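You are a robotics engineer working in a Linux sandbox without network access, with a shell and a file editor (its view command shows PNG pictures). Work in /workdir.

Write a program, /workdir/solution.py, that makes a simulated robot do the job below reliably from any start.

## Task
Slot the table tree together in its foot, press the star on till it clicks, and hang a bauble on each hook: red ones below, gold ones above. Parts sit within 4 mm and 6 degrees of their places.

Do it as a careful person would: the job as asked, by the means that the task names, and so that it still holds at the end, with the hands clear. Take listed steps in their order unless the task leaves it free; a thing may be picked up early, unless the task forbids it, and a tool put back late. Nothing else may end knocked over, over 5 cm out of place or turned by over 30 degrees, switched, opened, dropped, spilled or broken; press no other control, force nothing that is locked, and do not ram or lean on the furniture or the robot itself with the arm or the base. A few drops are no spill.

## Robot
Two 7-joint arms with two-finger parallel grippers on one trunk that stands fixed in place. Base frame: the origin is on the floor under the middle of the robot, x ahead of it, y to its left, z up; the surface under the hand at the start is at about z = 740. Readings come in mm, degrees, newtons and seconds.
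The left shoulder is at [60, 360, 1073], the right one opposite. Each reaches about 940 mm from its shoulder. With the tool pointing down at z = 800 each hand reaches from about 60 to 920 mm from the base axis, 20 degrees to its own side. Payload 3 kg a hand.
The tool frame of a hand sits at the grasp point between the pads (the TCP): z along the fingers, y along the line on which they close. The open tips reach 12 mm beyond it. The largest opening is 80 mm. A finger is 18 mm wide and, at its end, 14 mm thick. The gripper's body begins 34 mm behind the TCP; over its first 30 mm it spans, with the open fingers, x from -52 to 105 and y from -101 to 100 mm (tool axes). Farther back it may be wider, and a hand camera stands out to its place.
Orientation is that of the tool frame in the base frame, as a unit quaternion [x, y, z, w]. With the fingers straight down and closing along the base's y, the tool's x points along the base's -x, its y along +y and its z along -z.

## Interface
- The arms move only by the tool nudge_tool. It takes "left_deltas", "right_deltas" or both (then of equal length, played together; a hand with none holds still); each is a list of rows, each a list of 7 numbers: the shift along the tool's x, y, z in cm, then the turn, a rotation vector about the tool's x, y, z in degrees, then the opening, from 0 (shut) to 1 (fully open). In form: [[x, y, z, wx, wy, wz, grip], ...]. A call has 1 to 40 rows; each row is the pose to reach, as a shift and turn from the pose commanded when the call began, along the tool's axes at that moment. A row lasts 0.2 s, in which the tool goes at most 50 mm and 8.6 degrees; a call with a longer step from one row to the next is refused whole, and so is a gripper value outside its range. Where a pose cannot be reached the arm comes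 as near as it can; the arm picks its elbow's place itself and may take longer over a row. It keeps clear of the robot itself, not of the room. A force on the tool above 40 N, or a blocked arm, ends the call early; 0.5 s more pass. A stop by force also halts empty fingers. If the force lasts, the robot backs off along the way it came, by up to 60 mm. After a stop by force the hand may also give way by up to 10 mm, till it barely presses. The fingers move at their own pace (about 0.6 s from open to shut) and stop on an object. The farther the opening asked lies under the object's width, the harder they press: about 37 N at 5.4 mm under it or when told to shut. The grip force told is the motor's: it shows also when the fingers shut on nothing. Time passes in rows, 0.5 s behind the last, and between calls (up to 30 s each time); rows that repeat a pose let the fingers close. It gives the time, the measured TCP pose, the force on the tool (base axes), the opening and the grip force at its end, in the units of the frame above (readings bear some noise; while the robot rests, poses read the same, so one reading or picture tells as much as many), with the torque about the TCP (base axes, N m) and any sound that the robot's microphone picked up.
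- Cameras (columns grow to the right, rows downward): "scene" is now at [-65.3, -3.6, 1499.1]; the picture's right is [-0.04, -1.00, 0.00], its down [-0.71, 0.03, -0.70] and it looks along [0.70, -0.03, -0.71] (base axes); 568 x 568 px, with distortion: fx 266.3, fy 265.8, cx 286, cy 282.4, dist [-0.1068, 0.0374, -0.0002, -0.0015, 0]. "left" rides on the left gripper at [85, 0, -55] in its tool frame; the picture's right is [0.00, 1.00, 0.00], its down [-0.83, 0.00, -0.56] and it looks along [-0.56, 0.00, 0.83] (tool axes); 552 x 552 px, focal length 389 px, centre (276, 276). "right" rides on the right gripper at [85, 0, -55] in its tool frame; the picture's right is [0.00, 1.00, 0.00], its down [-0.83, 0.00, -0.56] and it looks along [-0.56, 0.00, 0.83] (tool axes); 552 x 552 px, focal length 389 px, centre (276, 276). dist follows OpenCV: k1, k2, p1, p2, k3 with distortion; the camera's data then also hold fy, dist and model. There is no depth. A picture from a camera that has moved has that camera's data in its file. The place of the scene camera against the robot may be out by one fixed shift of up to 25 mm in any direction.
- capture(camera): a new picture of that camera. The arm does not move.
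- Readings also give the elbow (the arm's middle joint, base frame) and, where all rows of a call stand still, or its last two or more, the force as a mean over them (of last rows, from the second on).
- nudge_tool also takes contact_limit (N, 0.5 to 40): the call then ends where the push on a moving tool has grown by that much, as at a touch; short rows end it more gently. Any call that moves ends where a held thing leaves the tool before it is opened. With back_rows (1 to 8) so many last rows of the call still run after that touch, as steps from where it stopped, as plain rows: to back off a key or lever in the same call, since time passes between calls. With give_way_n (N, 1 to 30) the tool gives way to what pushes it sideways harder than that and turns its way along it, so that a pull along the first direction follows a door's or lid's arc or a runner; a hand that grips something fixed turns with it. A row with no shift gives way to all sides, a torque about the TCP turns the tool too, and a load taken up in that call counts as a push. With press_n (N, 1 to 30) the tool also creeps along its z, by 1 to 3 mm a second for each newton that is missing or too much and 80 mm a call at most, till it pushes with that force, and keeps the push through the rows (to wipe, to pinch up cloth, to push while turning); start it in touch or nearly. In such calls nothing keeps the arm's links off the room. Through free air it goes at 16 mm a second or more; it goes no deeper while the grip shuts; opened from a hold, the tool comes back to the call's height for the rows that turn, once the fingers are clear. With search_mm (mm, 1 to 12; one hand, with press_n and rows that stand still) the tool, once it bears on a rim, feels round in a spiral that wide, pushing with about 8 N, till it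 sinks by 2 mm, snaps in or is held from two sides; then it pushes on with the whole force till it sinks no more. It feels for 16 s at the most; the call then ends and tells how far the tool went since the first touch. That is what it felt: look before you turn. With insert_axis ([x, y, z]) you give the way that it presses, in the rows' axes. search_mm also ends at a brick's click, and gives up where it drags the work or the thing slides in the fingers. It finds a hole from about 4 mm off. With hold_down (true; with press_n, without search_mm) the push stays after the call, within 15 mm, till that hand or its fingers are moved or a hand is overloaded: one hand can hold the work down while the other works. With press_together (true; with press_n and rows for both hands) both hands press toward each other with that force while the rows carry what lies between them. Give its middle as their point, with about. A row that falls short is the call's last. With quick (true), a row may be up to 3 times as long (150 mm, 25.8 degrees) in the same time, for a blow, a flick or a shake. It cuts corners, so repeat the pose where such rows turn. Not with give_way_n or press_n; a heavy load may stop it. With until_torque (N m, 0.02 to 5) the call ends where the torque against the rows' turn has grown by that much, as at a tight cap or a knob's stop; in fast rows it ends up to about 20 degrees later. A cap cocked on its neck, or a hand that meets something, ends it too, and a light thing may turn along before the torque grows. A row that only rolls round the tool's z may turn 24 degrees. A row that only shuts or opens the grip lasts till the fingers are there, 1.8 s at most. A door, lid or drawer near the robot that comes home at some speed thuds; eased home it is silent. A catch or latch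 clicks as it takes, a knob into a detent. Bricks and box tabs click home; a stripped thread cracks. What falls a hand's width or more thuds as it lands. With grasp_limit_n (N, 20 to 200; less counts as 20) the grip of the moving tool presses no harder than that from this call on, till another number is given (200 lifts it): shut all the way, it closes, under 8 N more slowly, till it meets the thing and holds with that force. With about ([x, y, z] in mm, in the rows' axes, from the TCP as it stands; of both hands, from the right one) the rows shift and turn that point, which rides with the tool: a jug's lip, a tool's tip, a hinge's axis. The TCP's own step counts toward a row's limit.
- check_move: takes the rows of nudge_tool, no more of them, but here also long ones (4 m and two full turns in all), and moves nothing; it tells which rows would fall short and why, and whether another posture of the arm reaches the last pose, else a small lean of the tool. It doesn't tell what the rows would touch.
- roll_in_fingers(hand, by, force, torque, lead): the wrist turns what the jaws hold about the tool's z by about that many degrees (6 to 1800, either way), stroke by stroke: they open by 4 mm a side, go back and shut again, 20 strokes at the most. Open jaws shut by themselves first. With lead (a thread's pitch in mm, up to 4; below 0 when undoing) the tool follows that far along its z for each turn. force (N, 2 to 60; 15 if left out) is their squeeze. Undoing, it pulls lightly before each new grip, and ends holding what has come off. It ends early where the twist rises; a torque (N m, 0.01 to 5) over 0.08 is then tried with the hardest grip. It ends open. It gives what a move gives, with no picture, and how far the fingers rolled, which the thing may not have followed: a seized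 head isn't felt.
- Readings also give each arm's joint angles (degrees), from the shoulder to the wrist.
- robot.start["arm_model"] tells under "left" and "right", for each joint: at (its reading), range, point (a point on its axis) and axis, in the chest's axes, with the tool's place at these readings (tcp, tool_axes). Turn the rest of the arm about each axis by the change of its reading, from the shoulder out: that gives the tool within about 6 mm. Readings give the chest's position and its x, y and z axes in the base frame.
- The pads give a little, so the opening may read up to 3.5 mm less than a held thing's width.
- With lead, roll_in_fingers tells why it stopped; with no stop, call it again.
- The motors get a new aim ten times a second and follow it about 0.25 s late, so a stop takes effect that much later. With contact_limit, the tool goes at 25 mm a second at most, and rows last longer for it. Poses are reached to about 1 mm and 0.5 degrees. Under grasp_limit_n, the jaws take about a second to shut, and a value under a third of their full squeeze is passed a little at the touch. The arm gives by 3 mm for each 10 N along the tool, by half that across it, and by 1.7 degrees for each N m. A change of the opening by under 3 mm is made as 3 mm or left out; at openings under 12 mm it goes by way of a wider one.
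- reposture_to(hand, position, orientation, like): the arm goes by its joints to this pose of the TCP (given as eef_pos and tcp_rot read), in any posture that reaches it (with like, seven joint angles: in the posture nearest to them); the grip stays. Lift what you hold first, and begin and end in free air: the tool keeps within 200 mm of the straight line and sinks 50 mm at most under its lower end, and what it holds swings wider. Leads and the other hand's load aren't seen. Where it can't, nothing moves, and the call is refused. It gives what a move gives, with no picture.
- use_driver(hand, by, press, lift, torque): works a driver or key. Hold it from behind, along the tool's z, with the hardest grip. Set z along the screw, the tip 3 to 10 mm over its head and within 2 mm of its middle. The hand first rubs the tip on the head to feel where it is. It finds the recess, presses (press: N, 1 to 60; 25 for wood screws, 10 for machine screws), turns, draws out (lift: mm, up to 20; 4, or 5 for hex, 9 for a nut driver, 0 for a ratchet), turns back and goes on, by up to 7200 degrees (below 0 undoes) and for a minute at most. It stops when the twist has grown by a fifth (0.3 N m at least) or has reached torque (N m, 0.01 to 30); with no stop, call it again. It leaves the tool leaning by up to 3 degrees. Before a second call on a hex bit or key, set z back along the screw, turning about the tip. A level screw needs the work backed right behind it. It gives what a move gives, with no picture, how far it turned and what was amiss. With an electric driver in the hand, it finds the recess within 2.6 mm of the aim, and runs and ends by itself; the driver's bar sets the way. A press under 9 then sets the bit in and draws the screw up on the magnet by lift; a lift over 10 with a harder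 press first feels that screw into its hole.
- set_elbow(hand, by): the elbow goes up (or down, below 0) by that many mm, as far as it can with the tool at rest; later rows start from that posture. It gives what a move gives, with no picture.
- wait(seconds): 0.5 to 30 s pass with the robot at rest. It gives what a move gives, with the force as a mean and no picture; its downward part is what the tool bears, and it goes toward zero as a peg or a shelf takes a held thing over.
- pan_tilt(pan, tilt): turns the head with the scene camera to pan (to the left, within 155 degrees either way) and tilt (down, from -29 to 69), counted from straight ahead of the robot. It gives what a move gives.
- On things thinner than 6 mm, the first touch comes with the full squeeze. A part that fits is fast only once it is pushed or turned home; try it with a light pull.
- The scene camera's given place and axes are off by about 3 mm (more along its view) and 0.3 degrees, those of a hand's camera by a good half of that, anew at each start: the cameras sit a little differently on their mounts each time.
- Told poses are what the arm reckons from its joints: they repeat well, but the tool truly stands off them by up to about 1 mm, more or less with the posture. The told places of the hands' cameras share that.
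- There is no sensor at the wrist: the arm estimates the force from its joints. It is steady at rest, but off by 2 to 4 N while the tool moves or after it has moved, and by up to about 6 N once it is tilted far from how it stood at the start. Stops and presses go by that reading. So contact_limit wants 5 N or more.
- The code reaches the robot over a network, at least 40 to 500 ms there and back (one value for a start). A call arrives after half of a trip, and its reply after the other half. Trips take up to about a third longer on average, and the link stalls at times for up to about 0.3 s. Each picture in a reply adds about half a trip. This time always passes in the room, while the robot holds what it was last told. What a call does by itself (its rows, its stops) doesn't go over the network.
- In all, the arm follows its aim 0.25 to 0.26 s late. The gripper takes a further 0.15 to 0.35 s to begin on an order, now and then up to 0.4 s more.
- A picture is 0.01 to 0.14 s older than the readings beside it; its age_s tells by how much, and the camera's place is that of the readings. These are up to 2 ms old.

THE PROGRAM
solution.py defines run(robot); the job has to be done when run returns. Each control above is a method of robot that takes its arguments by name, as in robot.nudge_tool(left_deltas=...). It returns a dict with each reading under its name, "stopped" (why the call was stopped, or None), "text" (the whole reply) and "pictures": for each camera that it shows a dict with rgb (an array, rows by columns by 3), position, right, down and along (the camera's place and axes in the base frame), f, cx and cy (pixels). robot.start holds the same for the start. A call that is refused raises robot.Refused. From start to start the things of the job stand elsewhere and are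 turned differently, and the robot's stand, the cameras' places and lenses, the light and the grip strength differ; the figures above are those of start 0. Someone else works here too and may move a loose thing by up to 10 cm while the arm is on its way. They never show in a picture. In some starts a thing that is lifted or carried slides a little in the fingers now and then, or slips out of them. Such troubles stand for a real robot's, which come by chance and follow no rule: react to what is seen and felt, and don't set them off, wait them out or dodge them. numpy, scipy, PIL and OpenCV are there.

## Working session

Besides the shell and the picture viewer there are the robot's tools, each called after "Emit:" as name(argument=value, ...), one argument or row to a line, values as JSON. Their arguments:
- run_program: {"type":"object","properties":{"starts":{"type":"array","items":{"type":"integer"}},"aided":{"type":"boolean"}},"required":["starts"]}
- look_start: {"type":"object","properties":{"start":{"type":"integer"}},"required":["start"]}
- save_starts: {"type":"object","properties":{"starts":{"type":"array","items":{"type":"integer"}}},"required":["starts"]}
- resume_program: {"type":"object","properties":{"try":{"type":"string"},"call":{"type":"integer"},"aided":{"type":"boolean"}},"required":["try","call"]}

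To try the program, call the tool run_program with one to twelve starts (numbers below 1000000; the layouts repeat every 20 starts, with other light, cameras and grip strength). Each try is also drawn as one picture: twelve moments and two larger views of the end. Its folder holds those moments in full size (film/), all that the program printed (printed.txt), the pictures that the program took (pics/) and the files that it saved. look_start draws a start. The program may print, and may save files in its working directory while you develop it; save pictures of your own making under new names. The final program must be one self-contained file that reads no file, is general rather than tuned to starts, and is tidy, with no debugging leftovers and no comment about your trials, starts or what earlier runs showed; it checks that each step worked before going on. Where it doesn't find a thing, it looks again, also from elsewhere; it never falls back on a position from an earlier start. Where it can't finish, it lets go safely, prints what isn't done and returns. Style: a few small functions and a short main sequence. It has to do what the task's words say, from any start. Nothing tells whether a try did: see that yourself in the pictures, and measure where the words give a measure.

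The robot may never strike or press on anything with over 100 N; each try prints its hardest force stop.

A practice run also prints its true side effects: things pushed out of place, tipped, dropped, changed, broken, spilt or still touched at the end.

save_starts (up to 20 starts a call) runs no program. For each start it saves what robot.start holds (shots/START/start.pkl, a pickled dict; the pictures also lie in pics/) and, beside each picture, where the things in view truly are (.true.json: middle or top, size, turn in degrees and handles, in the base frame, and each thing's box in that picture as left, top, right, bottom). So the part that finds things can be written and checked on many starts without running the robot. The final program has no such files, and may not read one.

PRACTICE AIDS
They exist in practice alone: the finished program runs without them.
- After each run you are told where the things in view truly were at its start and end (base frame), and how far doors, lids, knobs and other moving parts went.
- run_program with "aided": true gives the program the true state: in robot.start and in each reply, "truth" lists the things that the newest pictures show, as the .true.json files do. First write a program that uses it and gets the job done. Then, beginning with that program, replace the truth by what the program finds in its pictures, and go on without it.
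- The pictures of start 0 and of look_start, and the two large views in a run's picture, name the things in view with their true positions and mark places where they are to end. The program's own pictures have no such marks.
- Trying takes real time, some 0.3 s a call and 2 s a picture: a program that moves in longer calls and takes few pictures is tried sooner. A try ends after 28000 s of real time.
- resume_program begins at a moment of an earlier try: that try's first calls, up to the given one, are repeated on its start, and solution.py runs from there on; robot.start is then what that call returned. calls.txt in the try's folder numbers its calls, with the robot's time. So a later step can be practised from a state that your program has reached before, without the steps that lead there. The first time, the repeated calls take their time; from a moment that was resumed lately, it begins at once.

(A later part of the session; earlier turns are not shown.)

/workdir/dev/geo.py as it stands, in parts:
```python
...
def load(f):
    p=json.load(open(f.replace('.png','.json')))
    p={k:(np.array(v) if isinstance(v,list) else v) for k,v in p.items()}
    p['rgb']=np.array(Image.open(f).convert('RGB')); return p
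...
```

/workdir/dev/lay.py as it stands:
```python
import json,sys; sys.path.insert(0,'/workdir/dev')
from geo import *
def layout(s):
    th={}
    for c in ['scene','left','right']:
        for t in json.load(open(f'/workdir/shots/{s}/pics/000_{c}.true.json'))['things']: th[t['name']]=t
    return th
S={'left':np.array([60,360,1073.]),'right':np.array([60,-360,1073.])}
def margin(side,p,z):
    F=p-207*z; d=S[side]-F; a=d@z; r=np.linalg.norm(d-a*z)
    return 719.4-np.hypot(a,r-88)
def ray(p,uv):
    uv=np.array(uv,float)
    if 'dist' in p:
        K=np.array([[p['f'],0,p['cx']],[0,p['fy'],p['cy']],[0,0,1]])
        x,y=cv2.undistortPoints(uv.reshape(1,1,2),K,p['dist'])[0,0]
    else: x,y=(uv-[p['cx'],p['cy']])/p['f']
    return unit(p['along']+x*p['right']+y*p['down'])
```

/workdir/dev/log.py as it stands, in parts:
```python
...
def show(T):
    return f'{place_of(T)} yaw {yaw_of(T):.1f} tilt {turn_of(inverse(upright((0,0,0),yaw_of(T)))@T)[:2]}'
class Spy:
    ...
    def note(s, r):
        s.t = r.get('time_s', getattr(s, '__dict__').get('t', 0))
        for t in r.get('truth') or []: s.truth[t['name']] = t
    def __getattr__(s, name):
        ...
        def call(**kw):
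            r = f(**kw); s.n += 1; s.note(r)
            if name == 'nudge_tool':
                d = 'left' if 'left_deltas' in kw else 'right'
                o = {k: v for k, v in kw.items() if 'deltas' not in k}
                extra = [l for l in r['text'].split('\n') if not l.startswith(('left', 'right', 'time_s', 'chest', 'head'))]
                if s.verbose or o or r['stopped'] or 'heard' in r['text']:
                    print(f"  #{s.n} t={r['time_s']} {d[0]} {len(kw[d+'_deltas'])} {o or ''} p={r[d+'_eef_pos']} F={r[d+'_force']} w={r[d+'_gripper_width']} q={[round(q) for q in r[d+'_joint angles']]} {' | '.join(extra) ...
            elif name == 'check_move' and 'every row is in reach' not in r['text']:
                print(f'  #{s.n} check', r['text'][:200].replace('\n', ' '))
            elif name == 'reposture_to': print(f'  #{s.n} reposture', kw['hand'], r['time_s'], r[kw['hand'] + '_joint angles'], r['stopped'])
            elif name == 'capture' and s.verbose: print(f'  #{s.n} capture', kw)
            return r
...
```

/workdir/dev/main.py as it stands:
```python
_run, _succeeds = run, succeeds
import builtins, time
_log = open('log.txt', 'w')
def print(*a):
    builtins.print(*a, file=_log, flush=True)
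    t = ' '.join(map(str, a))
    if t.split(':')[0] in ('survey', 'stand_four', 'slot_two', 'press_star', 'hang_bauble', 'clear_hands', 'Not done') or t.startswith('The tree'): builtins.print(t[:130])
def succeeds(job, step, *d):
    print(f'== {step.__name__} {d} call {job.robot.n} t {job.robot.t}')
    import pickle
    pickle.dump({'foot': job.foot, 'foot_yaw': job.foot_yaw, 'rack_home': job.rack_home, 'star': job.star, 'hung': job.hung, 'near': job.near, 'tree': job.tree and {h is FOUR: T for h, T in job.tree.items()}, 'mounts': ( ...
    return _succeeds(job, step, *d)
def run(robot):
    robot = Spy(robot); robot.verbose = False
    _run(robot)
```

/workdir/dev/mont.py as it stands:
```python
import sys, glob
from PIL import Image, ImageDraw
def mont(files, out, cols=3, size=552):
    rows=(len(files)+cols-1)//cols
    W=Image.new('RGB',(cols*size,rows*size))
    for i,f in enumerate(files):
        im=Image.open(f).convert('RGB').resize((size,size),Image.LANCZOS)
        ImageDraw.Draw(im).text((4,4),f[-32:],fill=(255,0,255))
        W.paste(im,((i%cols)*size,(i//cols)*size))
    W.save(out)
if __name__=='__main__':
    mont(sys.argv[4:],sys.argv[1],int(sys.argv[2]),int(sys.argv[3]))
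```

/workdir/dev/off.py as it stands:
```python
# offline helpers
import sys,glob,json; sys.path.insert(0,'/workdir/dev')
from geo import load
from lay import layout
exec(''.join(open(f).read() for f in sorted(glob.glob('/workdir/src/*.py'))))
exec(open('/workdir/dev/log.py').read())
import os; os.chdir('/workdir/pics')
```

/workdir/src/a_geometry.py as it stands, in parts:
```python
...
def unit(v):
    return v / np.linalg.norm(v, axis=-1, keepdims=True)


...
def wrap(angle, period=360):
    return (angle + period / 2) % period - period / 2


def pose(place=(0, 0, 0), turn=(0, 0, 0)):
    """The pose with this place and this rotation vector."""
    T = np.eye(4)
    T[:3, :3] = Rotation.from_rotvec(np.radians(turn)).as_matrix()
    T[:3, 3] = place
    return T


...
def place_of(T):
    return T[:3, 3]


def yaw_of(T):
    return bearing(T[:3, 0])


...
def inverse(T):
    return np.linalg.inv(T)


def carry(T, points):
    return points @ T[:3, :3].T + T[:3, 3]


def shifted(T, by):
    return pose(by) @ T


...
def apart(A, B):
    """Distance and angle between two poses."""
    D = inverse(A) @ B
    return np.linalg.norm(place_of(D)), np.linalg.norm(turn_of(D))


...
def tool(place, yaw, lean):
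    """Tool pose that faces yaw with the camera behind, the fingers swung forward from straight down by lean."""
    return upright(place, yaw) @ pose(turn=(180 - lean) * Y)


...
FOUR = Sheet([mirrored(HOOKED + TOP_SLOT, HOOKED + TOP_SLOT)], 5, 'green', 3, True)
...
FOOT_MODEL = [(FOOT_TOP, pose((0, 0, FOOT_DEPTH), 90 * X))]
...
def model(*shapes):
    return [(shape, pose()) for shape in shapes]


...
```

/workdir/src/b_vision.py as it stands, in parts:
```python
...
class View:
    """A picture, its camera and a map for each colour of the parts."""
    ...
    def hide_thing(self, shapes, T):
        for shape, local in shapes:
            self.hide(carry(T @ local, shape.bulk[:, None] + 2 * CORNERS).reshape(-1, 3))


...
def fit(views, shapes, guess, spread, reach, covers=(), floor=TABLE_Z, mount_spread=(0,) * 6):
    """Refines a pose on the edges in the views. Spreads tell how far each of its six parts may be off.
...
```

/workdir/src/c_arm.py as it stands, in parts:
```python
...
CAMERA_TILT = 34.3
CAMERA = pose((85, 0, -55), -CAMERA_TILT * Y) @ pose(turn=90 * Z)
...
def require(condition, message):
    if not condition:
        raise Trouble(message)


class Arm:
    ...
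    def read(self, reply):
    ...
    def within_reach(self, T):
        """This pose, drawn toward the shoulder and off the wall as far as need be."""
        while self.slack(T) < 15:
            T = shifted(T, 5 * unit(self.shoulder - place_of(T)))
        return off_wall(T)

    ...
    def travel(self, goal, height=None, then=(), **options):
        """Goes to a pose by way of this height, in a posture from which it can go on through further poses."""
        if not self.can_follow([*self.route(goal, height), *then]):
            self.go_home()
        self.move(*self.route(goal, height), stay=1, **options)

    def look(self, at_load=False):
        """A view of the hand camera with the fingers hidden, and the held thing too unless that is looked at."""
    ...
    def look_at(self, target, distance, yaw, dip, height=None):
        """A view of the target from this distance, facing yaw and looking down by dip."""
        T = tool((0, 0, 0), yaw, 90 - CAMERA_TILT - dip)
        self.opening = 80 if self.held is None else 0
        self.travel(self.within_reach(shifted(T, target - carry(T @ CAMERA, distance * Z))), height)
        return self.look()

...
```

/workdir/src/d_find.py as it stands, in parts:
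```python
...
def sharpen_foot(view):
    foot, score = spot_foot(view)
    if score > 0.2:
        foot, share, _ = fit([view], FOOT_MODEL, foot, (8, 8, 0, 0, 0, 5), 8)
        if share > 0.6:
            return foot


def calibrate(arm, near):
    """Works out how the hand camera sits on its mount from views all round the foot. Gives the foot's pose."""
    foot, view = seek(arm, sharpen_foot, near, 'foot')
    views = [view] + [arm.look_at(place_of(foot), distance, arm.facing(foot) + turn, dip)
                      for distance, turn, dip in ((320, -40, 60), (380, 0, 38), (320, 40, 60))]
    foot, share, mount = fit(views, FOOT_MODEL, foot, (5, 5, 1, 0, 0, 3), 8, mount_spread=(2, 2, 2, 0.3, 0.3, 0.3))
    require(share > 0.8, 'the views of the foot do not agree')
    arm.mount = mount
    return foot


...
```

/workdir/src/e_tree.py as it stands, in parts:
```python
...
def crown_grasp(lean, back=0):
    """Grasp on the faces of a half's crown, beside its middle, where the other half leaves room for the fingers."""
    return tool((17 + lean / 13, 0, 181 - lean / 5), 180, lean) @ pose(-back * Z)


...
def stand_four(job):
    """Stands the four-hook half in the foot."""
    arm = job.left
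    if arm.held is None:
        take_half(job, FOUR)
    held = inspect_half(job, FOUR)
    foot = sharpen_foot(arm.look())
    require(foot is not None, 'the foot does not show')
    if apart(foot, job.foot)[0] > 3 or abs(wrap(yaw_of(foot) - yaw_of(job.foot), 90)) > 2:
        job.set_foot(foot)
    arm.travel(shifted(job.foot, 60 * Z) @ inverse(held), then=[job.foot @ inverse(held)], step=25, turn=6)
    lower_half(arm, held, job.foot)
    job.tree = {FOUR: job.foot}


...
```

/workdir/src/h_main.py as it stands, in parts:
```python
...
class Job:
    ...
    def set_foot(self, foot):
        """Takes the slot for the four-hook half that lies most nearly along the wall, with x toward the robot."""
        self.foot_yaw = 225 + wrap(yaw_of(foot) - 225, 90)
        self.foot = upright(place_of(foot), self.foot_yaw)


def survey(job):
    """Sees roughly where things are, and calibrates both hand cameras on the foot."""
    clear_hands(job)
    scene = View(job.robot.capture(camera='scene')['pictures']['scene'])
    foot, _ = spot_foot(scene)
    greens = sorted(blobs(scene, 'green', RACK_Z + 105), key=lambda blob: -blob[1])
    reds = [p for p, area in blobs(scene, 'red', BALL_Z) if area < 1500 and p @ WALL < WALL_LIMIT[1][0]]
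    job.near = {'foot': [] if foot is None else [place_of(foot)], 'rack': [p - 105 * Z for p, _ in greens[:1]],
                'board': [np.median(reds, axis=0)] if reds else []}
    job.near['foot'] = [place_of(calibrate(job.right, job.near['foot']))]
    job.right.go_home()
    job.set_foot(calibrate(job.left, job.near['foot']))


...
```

View /workdir/runs/027_start22/film.png

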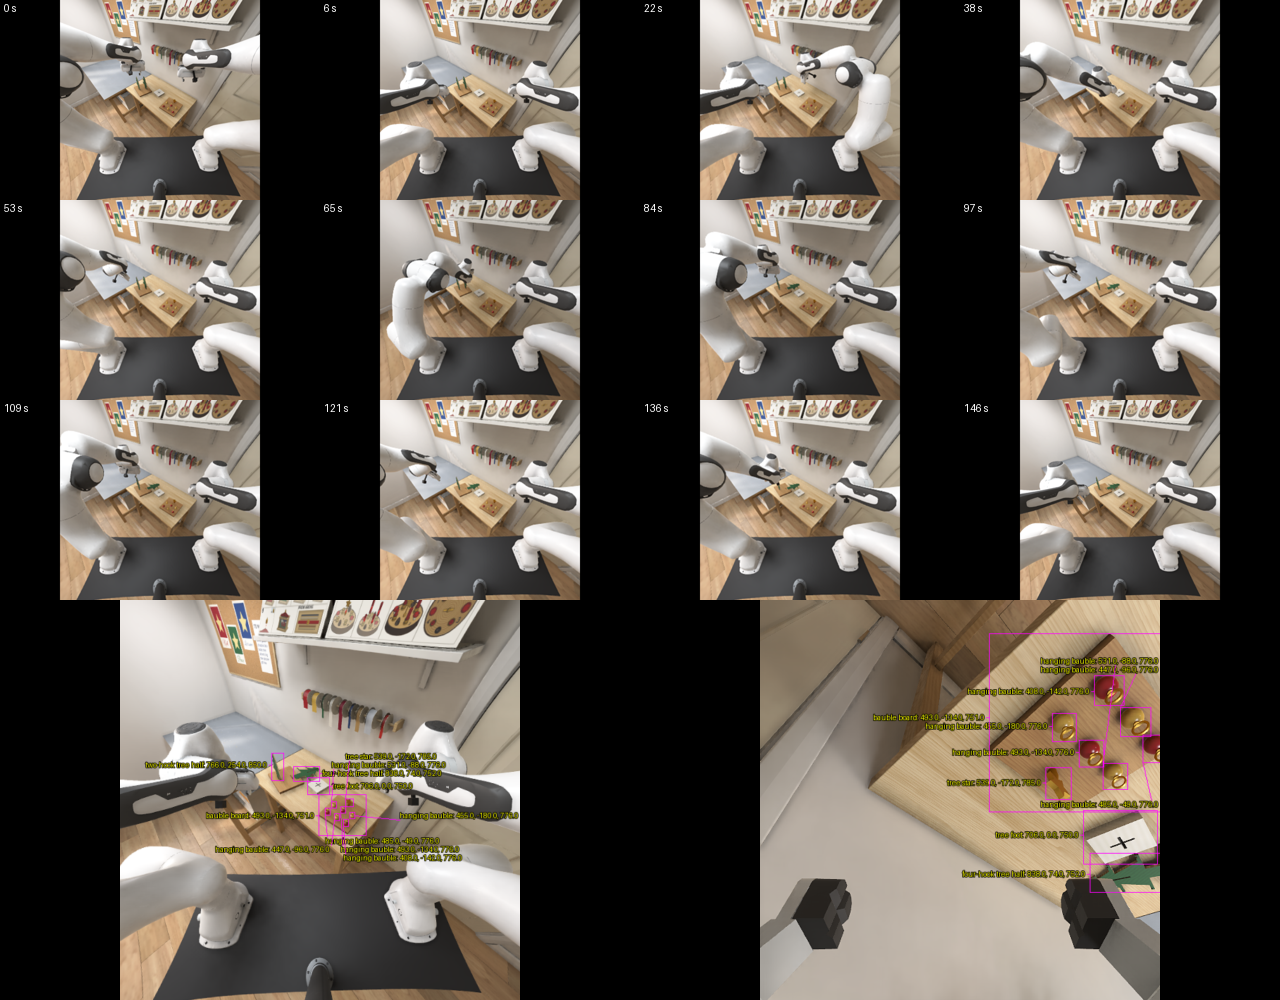

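Emit:
run_program(
  starts=[20,23],
)

```text
start 20: the program ran to its end; ended at 161 s after 105 calls; force stops 0; side effects: none; picture: runs/028_start20/film.png
truly, at the start (base frame, mm): tree foot middle [730.0, -47.0, 750.0], turned -164.0 degrees; four-hook tree half middle [837.0, 201.0, 844.0], turned -131.0 degrees; two-hook tree half middle [791.0, 270.0, 850.0], turned -131.0 degrees; hanging bauble middle [489.0, -112.0, 776.0], turned -122.0 degrees; hanging bauble middle [508.0, -194.0, 776.0], turned -122.0 degrees; hanging bauble middle [457.0, -162.0, 776.0], turned -122.0 degrees; hanging bauble middle [540.0, -143.0, 776.0], turned -122.0 degrees; hanging bauble middle [426.0, -213.0, 776.0], turned -122.0 degrees; hanging bauble middle [477.0, -245.0, 776.0], turned -122.0 degrees; tree star middle [559.0, -226.0, 785.0], turned 148.0 degrees; bauble board middle [508.0, -194.0, 751.0], turned -122.0 degrees; tree board middle [818.0, 240.0, 748.0], turned -131.0 degrees
truly, at the end (base frame, mm): tree foot middle [730.0, -47.0, 750.0], turned -164.0 degrees; four-hook tree half middle [841.0, 198.0, 844.0], turned -131.0 degrees; two-hook tree half middle [791.0, 270.0, 850.0], turned -131.0 degrees; hanging bauble middle [489.0, -112.0, 776.0], turned -122.0 degrees; hanging bauble middle [508.0, -194.0, 776.0], turned -122.0 degrees; hanging bauble middle [457.0, -162.0, 776.0], turned -122.0 degrees; hanging bauble middle [540.0, -143.0, 776.0], turned -122.0 degrees; hanging bauble middle [426.0, -213.0, 776.0], turned -122.0 degrees; hanging bauble middle [477.0, -245.0, 776.0], turned -122.0 degrees; tree star middle [559.0, -226.0, 785.0], turned 148.0 degrees; bauble board middle [508.0, -194.0, 751.0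], turned -122.0 degrees
stand_four: the foot does not show
stand_four: the foot does not show
stand_four: the foot does not show
stand_four: the foot does not show
Not done: stand the four-hook half in the foot, slot the two-hook half in, press the star on, hang a red bauble on the far side, h

start 23: the program ran to its end; ended at 129 s after 104 calls; force stops 0; side effects: none; picture: runs/028_start23/film.png
truly, at the start (base frame, mm): tree foot middle [754.0, 6.0, 750.0], turned -130.0 degrees; four-hook tree half middle [846.0, 214.0, 844.0], turned -116.0 degrees; two-hook tree half middle [784.0, 268.0, 850.0], turned -116.0 degrees; hanging bauble middle [422.0, -43.0, 776.0], turned -119.0 degrees; hanging bauble middle [445.0, -125.0, 776.0], turned -119.0 degrees; hanging bauble middle [393.0, -95.0, 776.0], turned -119.0 degrees; hanging bauble middle [474.0, -73.0, 776.0], turned -119.0 degrees; hanging bauble middle [363.0, -148.0, 776.0], turned -119.0 degrees; hanging bauble middle [415.0, -177.0, 776.0], turned -119.0 degrees; tree star middle [497.0, -155.0, 785.0], turned 151.0 degrees; bauble board middle [445.0, -125.0, 751.0], turned -119.0 degrees
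truly, at the end (base frame, mm): tree foot middle [754.0, 6.0, 750.0], turned -130.0 degrees; four-hook tree half middle [847.0, 214.0, 844.0], turned -116.0 degrees; two-hook tree half middle [784.0, 268.0, 850.0], turned -116.0 degrees; hanging bauble middle [422.0, -43.0, 776.0], turned -119.0 degrees; hanging bauble middle [445.0, -125.0, 776.0], turned -119.0 degrees; hanging bauble middle [393.0, -95.0, 776.0], turned -119.0 degrees; hanging bauble middle [474.0, -73.0, 776.0], turned -119.0 degrees; hanging bauble middle [363.0, -148.0, 776.0], turned -119.0 degrees; hanging bauble middle [415.0, -177.0, 776.0], turned -119.0 degrees; tree star middle [497.0, -155.0, 785.0], turned 151.0 degrees; bauble board middle [445.0, -125.0, 751.0], turned -119.0 degrees
stand_four: the foot does not show
stand_four: the foot does not show
stand_four: the foot does not show
stand_four: the foot does not show
Not done: stand the four-hook half in the foot, slot the two-hook half in, press the star on, hang a red bauble on the far side, h
```

```bash
cd /workdir; for r in runs/028*; do grep -v fit_halves $r/log.txt | head -12 | cut -c1-200; ls $r/pics/*left.png | tr '\n' ' ' | sed 's/runs[^ ]*pics.//g'; done; python dev/mont.py pics/a.png 4 400 $(ls runs/028_start20/pics/05*left.png | head -2) $(ls runs/028_start23/pics/05*left.png | head -2)
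```

```text
== survey () call 0 t 0.0
  fit1 sharpen_foot white n=1 share=1.00 [729.  -48.5 746. ] yaw 16.0 tilt [0. 0.]
  fit2 calibrate white n=4 share=0.98 [730.1 -47.  745.8] yaw 16.0 tilt [0. 0.] mount [ 1.7  0.2 -3. ] [-0.16, -0.13, -0.04]
  fit3 sharpen_foot white n=1 share=0.83 [729.4 -47.2 746. ] yaw 16.1 tilt [0. 0.]
  fit4 calibrate white n=4 share=0.90 [729.9 -47.5 746.1] yaw 15.9 tilt [0. 0.] mount [ 1.  -0.4  0.1] [-0.16, -0.19, 0.14]
== stand_four () call 31 t 44.9
  fit5 take green n=1 share=0.72 [836.1 201.  743.9] yaw -131.5 tilt [-0.1 -0.1]
  fit6 inspect_half green n=1 share=0.97 [593.6  31.6 969.8] yaw 150.0 tilt [ -0.2 -15. ]
stand_four: the foot does not show
  fit7 inspect_half green n=1 share=0.97 [593.7  31.7 969.2] yaw 149.9 tilt [ -0.2 -15. ]
stand_four: the foot does not show
  fit8 inspect_half green n=1 share=0.97 [593.6  32.3 968.7] yaw 150.0 tilt [ -0.2 -15. ]
000_left.png 027_left.png 030_left.png 034_left.png 038_left.png 041_left.png 045_left.png 049_left.png 054_left.png 069_left.png 084_left.png 100_left.png 115_left.png == survey () call 0 t 0.0
  fit1 sharpen_foot white n=1 share=1.00 [751.    7.1 746. ] yaw 49.8 tilt [0. 0.]
  fit2 calibrate white n=4 share=1.00 [753.3   6.7 745.4] yaw 49.8 tilt [0. 0.] mount [-0.1 -0.   2.9] [-0.21, -0.22, -0.08]
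  fit3 sharpen_foot white n=1 share=1.00 [751.5   6.8 746. ] yaw 50.0 tilt [0. 0.]
  fit4 calibrate white n=4 share=1.00 [752.6   4.5 745.3] yaw 49.6 tilt [0. 0.] mount [-0.4  0.4  0.3] [-0.19, -0.2, 0.29]
== stand_four () call 31 t 35.6
  fit5 take green n=1 share=0.84 [844.5 212.8 743.1] yaw -116.5 tilt [-0.2 -0.1]
  fit6 inspect_half green n=1 share=0.96 [617.5  84.2 969.9] yaw 150.1 tilt [ -0.1 -15. ]
stand_four: the foot does not show
  fit7 inspect_half green n=1 share=0.96 [616.6  85.1 969.7] yaw 150.1 tilt [ -0.1 -15. ]
stand_four: the foot does not show
  fit8 inspect_half green n=1 share=0.96 [617.1  85.1 969.1] yaw 149.6 tilt [ -0.2 -15. ]
000_left.png 025_left.png 028_left.png 032_left.png 035_left.png 039_left.png 042_left.png 046_left.png 051_left.png 066_left.png 081_left.png 096_left.png 111_left.png 
```

View /workdir/pics/a.png

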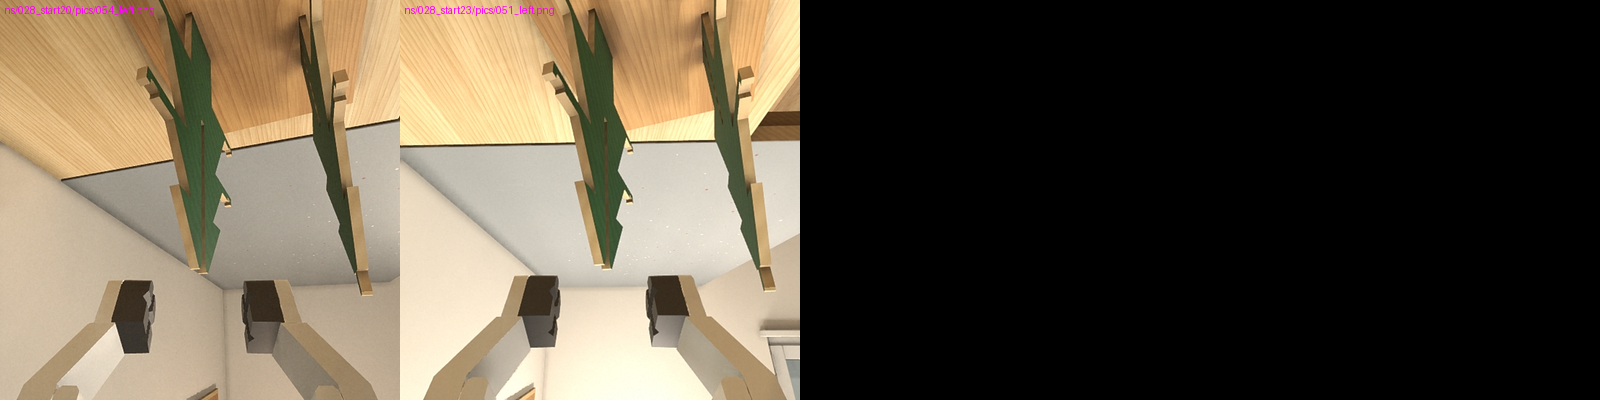

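```bash
cd /workdir && cat > dev/t7.py <<'E'
exec(open('/workdir/dev/off.py').read())
import pickle
out=[]
for d,n in (('/workdir/runs/028_start20/pics/',69),('/workdir/runs/028_start23/pics/',66)):
    st=pickle.load(open(d+'../state31.pkl','rb'))
    v=View(load(d+f'{n:03d}_left.png'),st['mounts'][0]); T=v.told@inverse(CAMERA)
    v.hide_thing(model(FOUR),T@inverse(crown_grasp(30)))
    fit([v],FOOT_MODEL,st['foot'],(8,8,0,0,0,5),8); print(show(st['foot']))
    im=v.rgb.copy(); im[v.blind>0]//=2; out.append(im)
cv2.imwrite('a.png',np.hstack(out)[...,::-1])
E
python dev/t7.py
```

```text
  fit1 <module> white n=1 share=0.98 [730.1 -47.3 746.1] yaw -164.1 tilt [0. 0.]
[729.9 -47.5 746.1] yaw -164.1 tilt [0. 0.]
  fit2 <module> white n=1 share=1.00 [752.8   4.6 745.3] yaw -130.4 tilt [0. 0.]
[752.6   4.5 745.3] yaw -130.4 tilt [0. 0.]
```

View /workdir/pics/a.png

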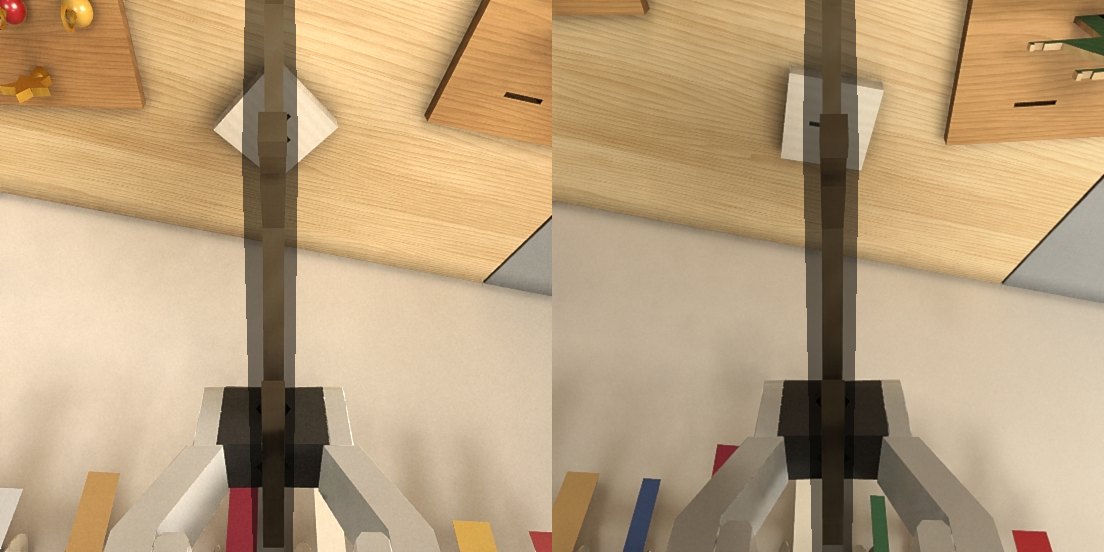

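```bash
cd /workdir && cat > dev/ed.py <<'E'
def sub(p,a,b):
    p='/workdir/'+p; s=open(p).read(); assert s.count(a)==1,(p,a,s.count(a)); open(p,'w').write(s.replace(a,b))
E
python - <<'E'
exec(open('/workdir/dev/ed.py').read())
sub('src/e_tree.py',"""    foot = sharpen_foot(arm.look())
    require(foot is not None, 'the foot does not show')
    if apart(foot, job.foot)[0] > 3 or abs(wrap(yaw_of(foot) - yaw_of(job.foot), 90)) > 2:
        job.set_foot(foot)
""","""    foot, share, _ = fit([arm.look()], FOOT_MODEL, job.foot, (3, 3, 0, 0, 0, 2), 4)
    if share < 0.6 or apart(foot, job.foot)[0] > 2.5 or apart(foot, job.foot)[1] > 2:
        job.set_foot(find_foot(arm, [place_of(job.foot)]))
""")
sub('src/d_find.py',"""def calibrate(arm, near):
    \"\"\"Works out how the hand camera sits on its mount from views all round the foot. Gives the foot's pose.\"\"\"
""","""def find_foot(arm, near):
    \"\"\"The foot's pose from views all round it, which also tell how the hand camera sits on its mount.\"\"\"
""")
sub('src/h_main.py',"calibrate(job.right","find_foot(job.right")
sub('src/h_main.py',"calibrate(job.left","find_foot(job.left")
sub('src/c_arm.py',"""        \"\"\"A view of the target from this distance, facing yaw and looking down by dip.\"\"\"
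        T = tool((0, 0, 0), yaw, 90 - CAMERA_TILT - dip)
        self.opening = 80 if self.held is None else 0
        self.travel(self.within_reach(shifted(T, target - carry(T @ CAMERA, distance * Z))), height)
""","""        \"\"\"A view of the target from this distance, facing yaw and looking down by dip, past what the hand holds.\"\"\"
        T = tool((0, 0, 0), yaw, 90 - CAMERA_TILT - dip)
        self.opening, sight = (80, Z) if self.held is None else (0, unit(Z + 0.3 * X))
        self.travel(self.within_reach(shifted(T, target - carry(T @ CAMERA, distance * sight))), height)
""")
sub('dev/log.py',"""            r = f(**kw); s.n += 1; s.note(r)
""","""            r = f(**kw); s.n += 1; s.note(r)
            if name == 'nudge_tool':
                d = 'left' if 'left_deltas' in kw else 'right'
                w = r[d + '_gripper_width']; o = s.__dict__.setdefault('grip', {})
                if kw[d + '_deltas'][-1][6] == 0 and d not in o: o[d] = (r['time_s'], r[d + '_eef_pos']); print(f'  #{s.n} GRIP {d} w={w} t={r["time_s"]} p={r[d + "_eef_pos"]}')
                if kw[d + '_deltas'][-1][6] > 0: o.pop(d, 0)
""")
E
python build.py dev/log.py dev/main.py
```

```text
(no output)
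```

Emit:
run_program(
  starts=[20,23],
)

```text
start 20: the program ran to its end; ended at 339 s after 199 calls; force stops 0; side effects: none; picture: runs/029_start20/film.png
truly, at the start (base frame, mm): tree foot middle [730.0, -47.0, 750.0], turned -164.0 degrees; four-hook tree half middle [837.0, 201.0, 844.0], turned -131.0 degrees; two-hook tree half middle [791.0, 270.0, 850.0], turned -131.0 degrees; hanging bauble middle [489.0, -112.0, 776.0], turned -122.0 degrees; hanging bauble middle [508.0, -194.0, 776.0], turned -122.0 degrees; hanging bauble middle [457.0, -162.0, 776.0], turned -122.0 degrees; hanging bauble middle [540.0, -143.0, 776.0], turned -122.0 degrees; hanging bauble middle [426.0, -213.0, 776.0], turned -122.0 degrees; hanging bauble middle [477.0, -245.0, 776.0], turned -122.0 degrees; tree star middle [559.0, -226.0, 785.0], turned 148.0 degrees; bauble board middle [508.0, -194.0, 751.0], turned -122.0 degrees; tree board middle [818.0, 240.0, 748.0], turned -131.0 degrees
truly, at the end (base frame, mm): tree foot middle [730.0, -47.0, 750.0], turned -164.0 degrees; four-hook tree half middle [730.0, -47.0, 846.0], turned -164.0 degrees; two-hook tree half middle [727.0, -37.0, 852.0], turned 106.0 degrees; hanging bauble middle [489.0, -111.0, 776.0], turned -122.0 degrees; hanging bauble middle [508.0, -194.0, 776.0], turned -122.0 degrees; hanging bauble middle [457.0, -162.0, 776.0], turned -122.0 degrees; hanging bauble middle [540.0, -143.0, 776.0], turned -122.0 degrees; hanging bauble middle [425.0, -213.0, 776.0], turned -122.0 degrees; hanging bauble middle [476.0, -245.0, 776.0], turned -122.0 degrees; tree star middle [730.0, -47.0, 975.0], turned 75.0 degrees; bauble board middle [508.0, -194.0, 751.0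], turned -122.0 degrees
hang_bauble: it is no longer where it was seen
hang_bauble: it is no longer where it was seen
hang_bauble: it is no longer where it was seen
hang_bauble: it is no longer where it was seen
Not done: hang a red bauble on the far side, hang a gold bauble on the far side, hang a red bauble on the left side, hang a gold b

start 23: the program ran to its end; ended at 541 s after 401 calls; force stops 0; side effects: none; picture: runs/029_start23/film.png
truly, at the start (base frame, mm): tree foot middle [754.0, 6.0, 750.0], turned -130.0 degrees; four-hook tree half middle [846.0, 214.0, 844.0], turned -116.0 degrees; two-hook tree half middle [784.0, 268.0, 850.0], turned -116.0 degrees; hanging bauble middle [422.0, -43.0, 776.0], turned -119.0 degrees; hanging bauble middle [445.0, -125.0, 776.0], turned -119.0 degrees; hanging bauble middle [393.0, -95.0, 776.0], turned -119.0 degrees; hanging bauble middle [474.0, -73.0, 776.0], turned -119.0 degrees; hanging bauble middle [363.0, -148.0, 776.0], turned -119.0 degrees; hanging bauble middle [415.0, -177.0, 776.0], turned -119.0 degrees; tree star middle [497.0, -155.0, 785.0], turned 151.0 degrees; bauble board middle [445.0, -125.0, 751.0], turned -119.0 degrees
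truly, at the end (base frame, mm): tree foot middle [752.0, 8.0, 750.0], turned -133.0 degrees; four-hook tree half middle [749.0, 10.0, 846.0], turned -133.0 degrees; two-hook tree half middle [740.0, 18.0, 852.0], turned 136.0 degrees; hanging bauble middle [423.0, -44.0, 776.0], turned -120.0 degrees; hanging bauble middle [803.0, 65.0, 795.0], turned 47.0 degrees; hanging bauble middle [703.0, 52.0, 854.0], turned 132.0 degrees; hanging bauble middle [476.0, -73.0, 776.0], turned -120.0 degrees; hanging bauble middle [693.0, 62.0, 793.0], turned 136.0 degrees; hanging bauble middle [790.0, 55.0, 855.0], turned 47.0 degrees; tree star middle [744.0, 15.0, 976.0], turned 75.0 degrees; bauble board middle [446.0, -125.0, 751.0], turned -119.0 degrees
hang_bauble: the tree has moved
hang_bauble: the tree has moved
hang_bauble: the tree has moved
hang_bauble: the right hand did not get where it should
hang_bauble: the tree has moved
hang_bauble: the tree has moved
hang_bauble: the bauble does not show in the hand
hang_bauble: the tree has moved
Not done: hang a red bauble on the near side, hang a gold bauble on the near side.
```

```bash
cd /workdir; sed -n '/== press_star/,$p' runs/029_start20/log.txt | grep -v sight_peg | head -42 | cut -c1-220
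```

```text
== press_star () call 104 t 188.3
  fit_halves 0.83 four [729.7 -47.2 745.7] yaw -164.1 tilt [-0.1 -0.1] two [729.7 -47.1 745.9] yaw 105.8 tilt [ 0.1 -0. ]
  fit10 spot_star gold n=1 share=0.84 [ 559.2 -225.8  756. ] yaw -121.8 tilt [0. 0.]
  fit11 find_star gold n=2 share=0.84 [ 558.9 -225.8  756.6] yaw -121.6 tilt [0.1 0.2]
  fit12 take gold n=1 share=0.76 [ 559.  -225.9  756.6] yaw 58.4 tilt [-0.1 -0.2]
  #121 GRIP right w=7.9 t=214.5 p=[558.6, -225.7, 790.8]
  fit13 line_up_star gold n=1 share=0.61 [730.6 -47.8 975.7] yaw -15.1 tilt [-0.1  0.8]
way [ -0.2  -0.2 -29.8] 0.6716058870638599
  fit18 line_up_star gold n=1 share=0.61 [730.7 -48.4 965.9] yaw -15.2 tilt [-0.2  0.6]
way [ -0.3   0.8 -19.9] 0.47463376880367125
  #133 t=236.3 r 15 {'contact_limit': 6} p=[730.1, -45.7, 982.1] F=[0.5, -1.1, 5.0] w=7.9 q=[46, 34, -22, 92, -3, 42, 45] 
star depth 1.3960558021157112
  #134 t=239.0 r 9 {'press_n': 15, 'insert_axis': [0.3451805050184128, -0.0005115324593321299, 0.9385361779333692]} p=[730.3, -45.6, 981.1] F=[0.4, -1.6, 15.0] w=7.9 q=[46, 34, -22, 92, -3, 41, 45] heard: snap
  #135 t=241.7 r 9 {'press_n': 2, 'insert_axis': [0.3451805050184128, -0.0005115324593321299, 0.9385361779333692]} p=[729.7, -46.2, 981.2] F=[0.3, -0.1, 2.6] w=7.9 q=[46, 33, -22, 92, -3, 41, 45] 
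== hang_bauble ('far', 'red') call 139 t 249.3
  spot_baubles r[ 426. -213.]56 r[ 509. -193.]60 r[ 489. -110.]55 g[ 477. -243.]61 g[ 458. -160.]51 g[ 540. -142.]59
  fit23 take gold n=1 share=0.24 [730.1 -46.8 946.1] yaw -15.0 tilt [0. 0.]
hang_bauble: it is no longer where it was seen
  spot_baubles r[ 426. -213.]60 r[ 509. -193.]59 r[ 489. -110.]56 g[ 477. -243.]51 g[ 458. -161.]61 g[ 540. -142.]59
  fit24 take gold n=1 share=0.26 [730.1 -46.8 946. ] yaw -15.0 tilt [0. 0.]
hang_bauble: it is no longer where it was seen
  #172 reposture right 299.6 [5.4, -49.9, 4.8, 166.9, 2.8, 53.0, 7.1] None
  spot_baubles r[ 426. -212.]58 r[ 509. -193.]57 r[ 489. -110.]61 g[ 477. -243.]48 g[ 458. -160.]51 g[ 540. -142.]60
  fit25 take gold n=1 share=0.33 [730.1 -46.9 946.1] yaw -15.0 tilt [0. 0.]
hang_bauble: it is no longer where it was seen
  spot_baubles r[ 426. -212.]60 r[ 510. -193.]59 r[ 489. -110.]55 g[ 477. -243.]53 g[ 458. -160.]56 g[ 541. -142.]59
  fit26 take gold n=1 share=0.26 [730.1 -46.8 946.1] yaw -15.0 tilt [0. 0.]
hang_bauble: it is no longer where it was seen
== clear_hands () call 195 t 332.0
Not done: hang a red bauble on the far side, hang a gold bauble on the far side, hang a red bauble on the left side, hang a gold bauble on the left side, hang a red bauble on the near side, hang a gold bauble on the near
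```

```bash
cd /workdir && sed -n '/== press_star/,$p' runs/029_start23/log.txt | grep -v "sight_peg\|spot_baub\|GRIP" | cut -c1-190
```

```text
== press_star () call 104 t 158.1
  fit_halves 0.85 four [753.6   6.9 746.8] yaw -130.3 tilt [ 0. -0.] two [753.7   6.8 746.7] yaw 140.3 tilt [ 0.  -0.1]
  fit10 spot_star gold n=1 share=0.72 [ 497.5 -154.3  756. ] yaw -123.5 tilt [0. 0.]
  fit11 find_star gold n=2 share=0.84 [ 498.5 -154.8  755.2] yaw -120.4 tilt [ 0.5 -0.5]
  fit12 take gold n=1 share=0.74 [ 498.1 -154.2  755.2] yaw 59.6 tilt [-0.5  0.5]
  fit13 line_up_star gold n=1 share=0.61 [754.7   5.1 976.5] yaw -12.4 tilt [0.2 0.3]
way [ -1.4   0.9 -31.5] 0.28417176013550055
  fit18 line_up_star gold n=1 share=0.60 [753.5   5.3 964.4] yaw -11.7 tilt [-0.3 -0.2]
way [  0.   -0.1 -19.5] -0.08037627982404319
  #133 t=196.2 r 15 {'contact_limit': 6} p=[752.5, 7.8, 982.5] F=[-0.7, -0.8, 3.3] w=8.0 q=[50, 44, -27, 77, 6, 48, 40] stopped in row 15 (right hand): the force on the tool changed by as mu
star depth 1.7259553469259572
  #134 t=198.6 r 9 {'press_n': 15, 'insert_axis': [0.3409890602008832, 0.004798157507517081, 0.9400550188727529]} p=[752.1, 7.6, 981.1] F=[1.0, 0.2, 14.7] w=8.0 q=[50, 43, -27, 78, 6, 48, 40
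  #135 t=201.0 r 9 {'press_n': 2, 'insert_axis': [0.3409890602008832, 0.004798157507517081, 0.9400550188727529]} p=[752.2, 7.3, 982.6] F=[0.7, 0.0, 0.9] w=8.0 q=[50, 43, -27, 77, 6, 48, 40] 
== hang_bauble ('far', 'red') call 139 t 207.1
  fit23 take gold n=1 share=0.66 [754.1   6.2 946.6] yaw -12.2 tilt [0. 0.]
  fit_halves 0.79 four [753.1   8.7 746.2] yaw 26.2 tilt [0.1 0.1] two [753.1   8.4 746.6] yaw -62.5 tilt [-0.1  0.1]
  fit24 take_bauble red n=1 share=0.70 [ 446.8 -124.3  765.7] yaw 66.5 tilt [-0.5  1.3]
  fit25 take red n=1 share=0.59 [ 446.8 -124.3  765.7] yaw 66.5 tilt [-0.5  1.3]
  fit26 sight_hook red n=1 share=0.48 [661.2 -36.9 794.3] yaw 26.1 tilt [ 1.2 -1.3]
inhand [-0.7 -0.3  1.3] yaw -0.0 tilt [ 1.1 -1.5]
  fit27 sight_hook green n=1 share=0.20 [753.9   8.4 746.7] yaw -62.5 tilt [-0.1  0.1]
across [0.4 0.7 0.1] yaw 0.0 tilt [-0.  0.] 0.2
  fit_halves 0.64 four [754.    9.6 745.5] yaw 26.6 tilt [ 0. -0.] two [753.3   8.7 746.4] yaw -62.8 tilt [-0.2  0. ]
hang_bauble: the tree has moved
  fit28 sight_hook red n=1 share=0.49 [662.7 -37.  791. ] yaw 26.4 tilt [-0.3 -0.1]
inhand [0.2 0.2 0.4] yaw 0.0 tilt [-0.2 -0.6]
  fit29 sight_hook green n=1 share=0.23 [753.8   8.5 746.9] yaw -62.8 tilt [-0.2  0. ]
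across [0.5 0.3 0.5] yaw 0.0 tilt [ 0. -0.] 0.23170731707317074
  fit_halves 0.63 four [753.6   9.4 746. ] yaw 26.5 tilt [0.1 0. ] two [753.1   8.6 746.8] yaw -62.7 tilt [-0.1  0.1]
hang_bauble: the tree has moved
  fit30 sight_hook red n=1 share=0.46 [664.3 -35.8 792.4] yaw 26.3 tilt [ 0.5 -1.2]
inhand [-0.1  0.2 -0.3] yaw -0.0 tilt [ 0.7 -0.6]
  fit31 sight_hook green n=1 share=0.24 [753.7   8.5 746.7] yaw -62.7 tilt [-0.1  0.1]
across [ 0.4  0.5 -0.1] yaw 0.0 tilt [-0.  0.] 0.23809523809523808
  fit_halves 0.67 four [753.4   9.3 746.1] yaw 26.6 tilt [0. 0.] two [752.9   8.5 746.8] yaw -62.7 tilt [-0.1  0.1]
hang_bauble: the tree has moved
  fit32 sight_hook red n=1 share=0.55 [663.3 -36.5 792.4] yaw 26.3 tilt [-0.1 -1. ]
inhand [-0.1 -0.  -0.3] yaw 0.0 tilt [-0. -1.]
  fit33 sight_hook green n=1 share=0.26 [753.2   8.5 746.6] yaw -62.7 tilt [-0.1  0.1]
across [ 0.2  0.3 -0.2] yaw 0.0 tilt [-0.  0.] 0.2619047619047619
  fit34 hang_bauble red n=1 share=0.64 [686.4 -26.3 785.2] yaw 26.8 tilt [-4.6  0.2]
hung [ 0.6 -1.7 -0.5] yaw 0.2 tilt [-4.6  0.2] 0.6442307692307693
== hang_bauble ('far', 'gold') call 219 t 307.2
  fit35 take_bauble gold n=1 share=0.65 [ 417.6 -176.6  765.8] yaw 64.2 tilt [-2.  -4.8]
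  fit36 take gold n=1 share=0.69 [ 417.6 -176.6  766. ] yaw 64.2 tilt [-2.  -4.8]
  fit37 sight_hook gold n=1 share=0.62 [675.8 -29.7 854.1] yaw 26.6 tilt [ 0.8 -0.9]
inhand [0.1 0.2 0.8] yaw -0.0 tilt [ 0.8 -0.7]
  fit38 sight_hook green n=1 share=0.75 [752.3   8.3 746.5] yaw -62.7 tilt [-0.1  0.1]
across [-0.1 -0.6 -0.3] yaw 0.0 tilt [-0.  0.] 0.7514792899408284
  fit39 hang_bauble gold n=1 share=0.50 [698.8 -19.7 846. ] yaw 27.2 tilt [-4.1 -0.5]
hung [ 0.7 -1.4  0.3] yaw 0.6 tilt [-4.2 -0.5] 0.5
== hang_bauble ('left', 'red') call 239 t 333.5
  fit40 take gold n=1 share=0.60 [753.7   8.9 947. ] yaw 144.8 tilt [0. 0.]
  fit_halves 0.76 four [751.6   7.6 746.7] yaw -61.9 tilt [-0.  0.] two [751.8   7.9 746.3] yaw -152.8 tilt [-0.1 -0.1]
  fit41 take_bauble red n=1 share=0.81 [ 365.4 -147.6  765.8] yaw 58.9 tilt [-1.9  1.3]
  #261 check right hand would fall short: row 3 (row 3: the arm can't take that pose from this posture; short by 4.0 mm and 7.0 degrees; another posture of the arm reaches the last pose)
  #264 reposture right 370.3 [5.4, -49.9, 4.7, 166.8, 2.8, 53.0, 7.3] None
hang_bauble: the right hand did not get where it should
  #276 reposture right 385.1 [5.3, -49.7, 4.8, 166.7, 2.9, 53.1, 7.4] None
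  fit42 take_bauble red n=1 share=0.80 [ 365.  -147.4  765.8] yaw 60.4 tilt [-1.3  1.2]
  fit43 take red n=1 share=0.75 [ 365.  -147.3  765.9] yaw 60.4 tilt [-1.3  1.2]
  fit44 sight_hook red n=1 share=0.46 [661.9 -39.6 795. ] yaw 26.9 tilt [ 1.2 -2. ]
inhand [-0.8  0.2  0.9] yaw -0.0 tilt [ 1.2 -1.9]
  fit45 sight_hook green n=1 share=0.45 [751.3   7.4 746.6] yaw -61.9 tilt [-0.  0.]
across [ 0.  -0.3 -0.1] yaw 0.0 tilt [ 0. -0.] 0.44776119402985076
  fit46 hang_bauble red n=1 share=0.63 [685.5 -29.5 785.6] yaw 27.0 tilt [-5.3  0.1]
hung [ 0.4 -2.9 -0.5] yaw -0.1 tilt [-5.3 -0. ] 0.6346153846153846
== hang_bauble ('left', 'gold') call 296 t 412.5
  fit47 take_bauble gold n=1 share=0.65 [394.4 -94.7 765.9] yaw 64.6 tilt [-2.  -4.7]
  fit48 take gold n=1 share=0.69 [394.6 -94.7 766. ] yaw 64.6 tilt [-2.  -4.7]
  fit49 sight_hook gold n=1 share=0.66 [674.5 -31.4 853.9] yaw 27.2 tilt [ 0.9 -0.3]
inhand [0.  0.3 0.9] yaw -0.0 tilt [ 0.8 -0.5]
  fit50 sight_hook green n=1 share=0.81 [751.1   7.5 746.4] yaw -61.9 tilt [-0.  0.]
across [-0.2 -0.4 -0.2] yaw 0.0 tilt [ 0. -0.] 0.8074866310160428
  fit51 hang_bauble gold n=1 share=0.72 [698.2 -21.4 845.8] yaw 27.4 tilt [-3.1  1.2]
hung [ 1.2 -1.5 -0.3] yaw 0.2 tilt [-3.2  1. ] 0.7211538461538461
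== hang_bauble ('near', 'red') call 316 t 437.6
  fit52 take gold n=1 share=0.61 [752.4   7.9 946.5] yaw 54.7 tilt [0. 0.]
  fit_halves 0.79 four [750.6   8.3 746.8] yaw -133.0 tilt [ 2.4 -0. ] two [751.4   8.4 747.5] yaw 136.7 tilt [-0.1  2.6]
  fit53 take_bauble red n=1 share=0.83 [423.9 -42.6 765.8] yaw 59.3 tilt [-1.8  0.9]
  fit54 take red n=1 share=0.60 [423.7 -42.4 765.7] yaw 59.3 tilt [-1.8  0.9]
  fit55 sight_hook red n=1 share=0.41 [679.7 -64.6 794.6] yaw 47.2 tilt [-1.5 -2.1]
inhand [-0.6  0.1  0.8] yaw -0.0 tilt [ 0.9 -1.6]
  fit56 sight_hook green n=1 share=0.16 [751.7   8.9 747.5] yaw 136.7 tilt [-0.1  2.6]
across [ 0.1 -0.6 -0. ] yaw -0.0 tilt [-0. -0.] 0.15730337078651685
  fit_halves 0.82 four [750.3   8.5 747.2] yaw -132.9 tilt [2.5 0.1] two [751.6   8.6 746.8] yaw 136.7 tilt [0.2 2.6]
hang_bauble: the tree has moved
  fit57 sight_hook red n=1 share=0.46 [678.7 -64.6 792.1] yaw 46.9 tilt [-2.2 -1.4]
inhand [-0.1  0.5 -0.2] yaw -0.0 tilt [ 0.2 -1.5]
  fit58 sight_hook green n=1 share=0.20 [751.3   8.6 747. ] yaw 136.7 tilt [0.2 2.6]
across [0.2 0.2 0.2] yaw 0.0 tilt [0. 0.] 0.2
  fit_halves 0.82 four [750.6   8.5 747.7] yaw -133.1 tilt [2.6 0.3] two [751.2   8.6 747.1] yaw 136.6 tilt [0.1 2.6]
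hang_bauble: the tree has moved
  fit59 sight_hook red n=1 share=0.40 [679.5 -64.  793.5] yaw 47.2 tilt [-2.4 -1.7]
hang_bauble: the bauble does not show in the hand
  fit60 sight_hook red n=1 share=0.43 [679.5 -64.4 793.3] yaw 46.8 tilt [-2.4 -1.6]
inhand [-0.  -0.2  0.1] yaw -0.0 tilt [ 0.2 -1.2]
  fit61 sight_hook green n=1 share=0.18 [751.3   8.4 747.1] yaw 136.6 tilt [0.1 2.6]
across [-0.2  0.1  0. ] yaw 0.0 tilt [0. 0.] 0.1794871794871795
  fit_halves 0.83 four [750.3   8.3 747.7] yaw -133.0 tilt [2.6 0.3] two [751.8   8.6 746.7] yaw 136.8 tilt [0.2 2.5]
hang_bauble: the tree has moved
== clear_hands () call 391 t 523.7
  #396 t=532.1 r 11 {'contact_limit': 8} p=[422.0, -43.9, 794.5] F=[0.1, 1.3, -0.8] w=18.4 q=[-50, -81, 110, 148, 144, 66, -93] 
  #401 reposture right 541.4 [5.3, -49.6, 4.9, 166.7, 2.9, 53.1, 7.2] None
Not done: hang a red bauble on the near side, hang a gold bauble on the near side.
```

```bash
cd /workdir && ls runs/029_start23/pics/*right.png | sed 's/.*pics.//' | tr '\n' ' '; python dev/mont.py pics/a.png 4 400 runs/029_start20/fit23.jpg runs/029_start23/fit27.jpg runs/029_start23/fit55.jpg runs/029_start23/fit56.jpg runs/029_start23/fit39.jpg runs/029_start23/fit25.jpg runs/029_start23/fit45.jpg runs/029_start23/fit26.jpg
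```

```text
000_right.png 008_right.png 012_right.png 015_right.png 019_right.png 062_right.png 107_right.png 128_right.png 131_right.png 134_right.png 138_right.png 141_right.png 149_right.png 155_right.png 167_right.png 172_right.png 181_right.png 184_right.png 188_right.png 191_right.png 197_right.png 202_right.png 205_right.png 214_right.png 218_right.png 221_right.png 230_right.png 234_right.png 237_right.png 246_right.png 251_right.png 254_right.png 257_right.png 261_right.png 267_right.png 272_right.png 276_right.png 280_right.png 289_right.png 292_right.png 295_right.png 315_right.png 318_right.png 321_right.png 328_right.png 333_right.png 336_right.png 339_right.png 343_right.png 349_right.png 354_right.png 357_right.png 362_right.png 370_right.png 373_right.png 376_right.png 379_right.png 386_right.png 390_right.png 393_right.png 401_right.png 406_right.png 409_right.png 417_right.png 425_right.png 429_right.png 433_right.png 
```

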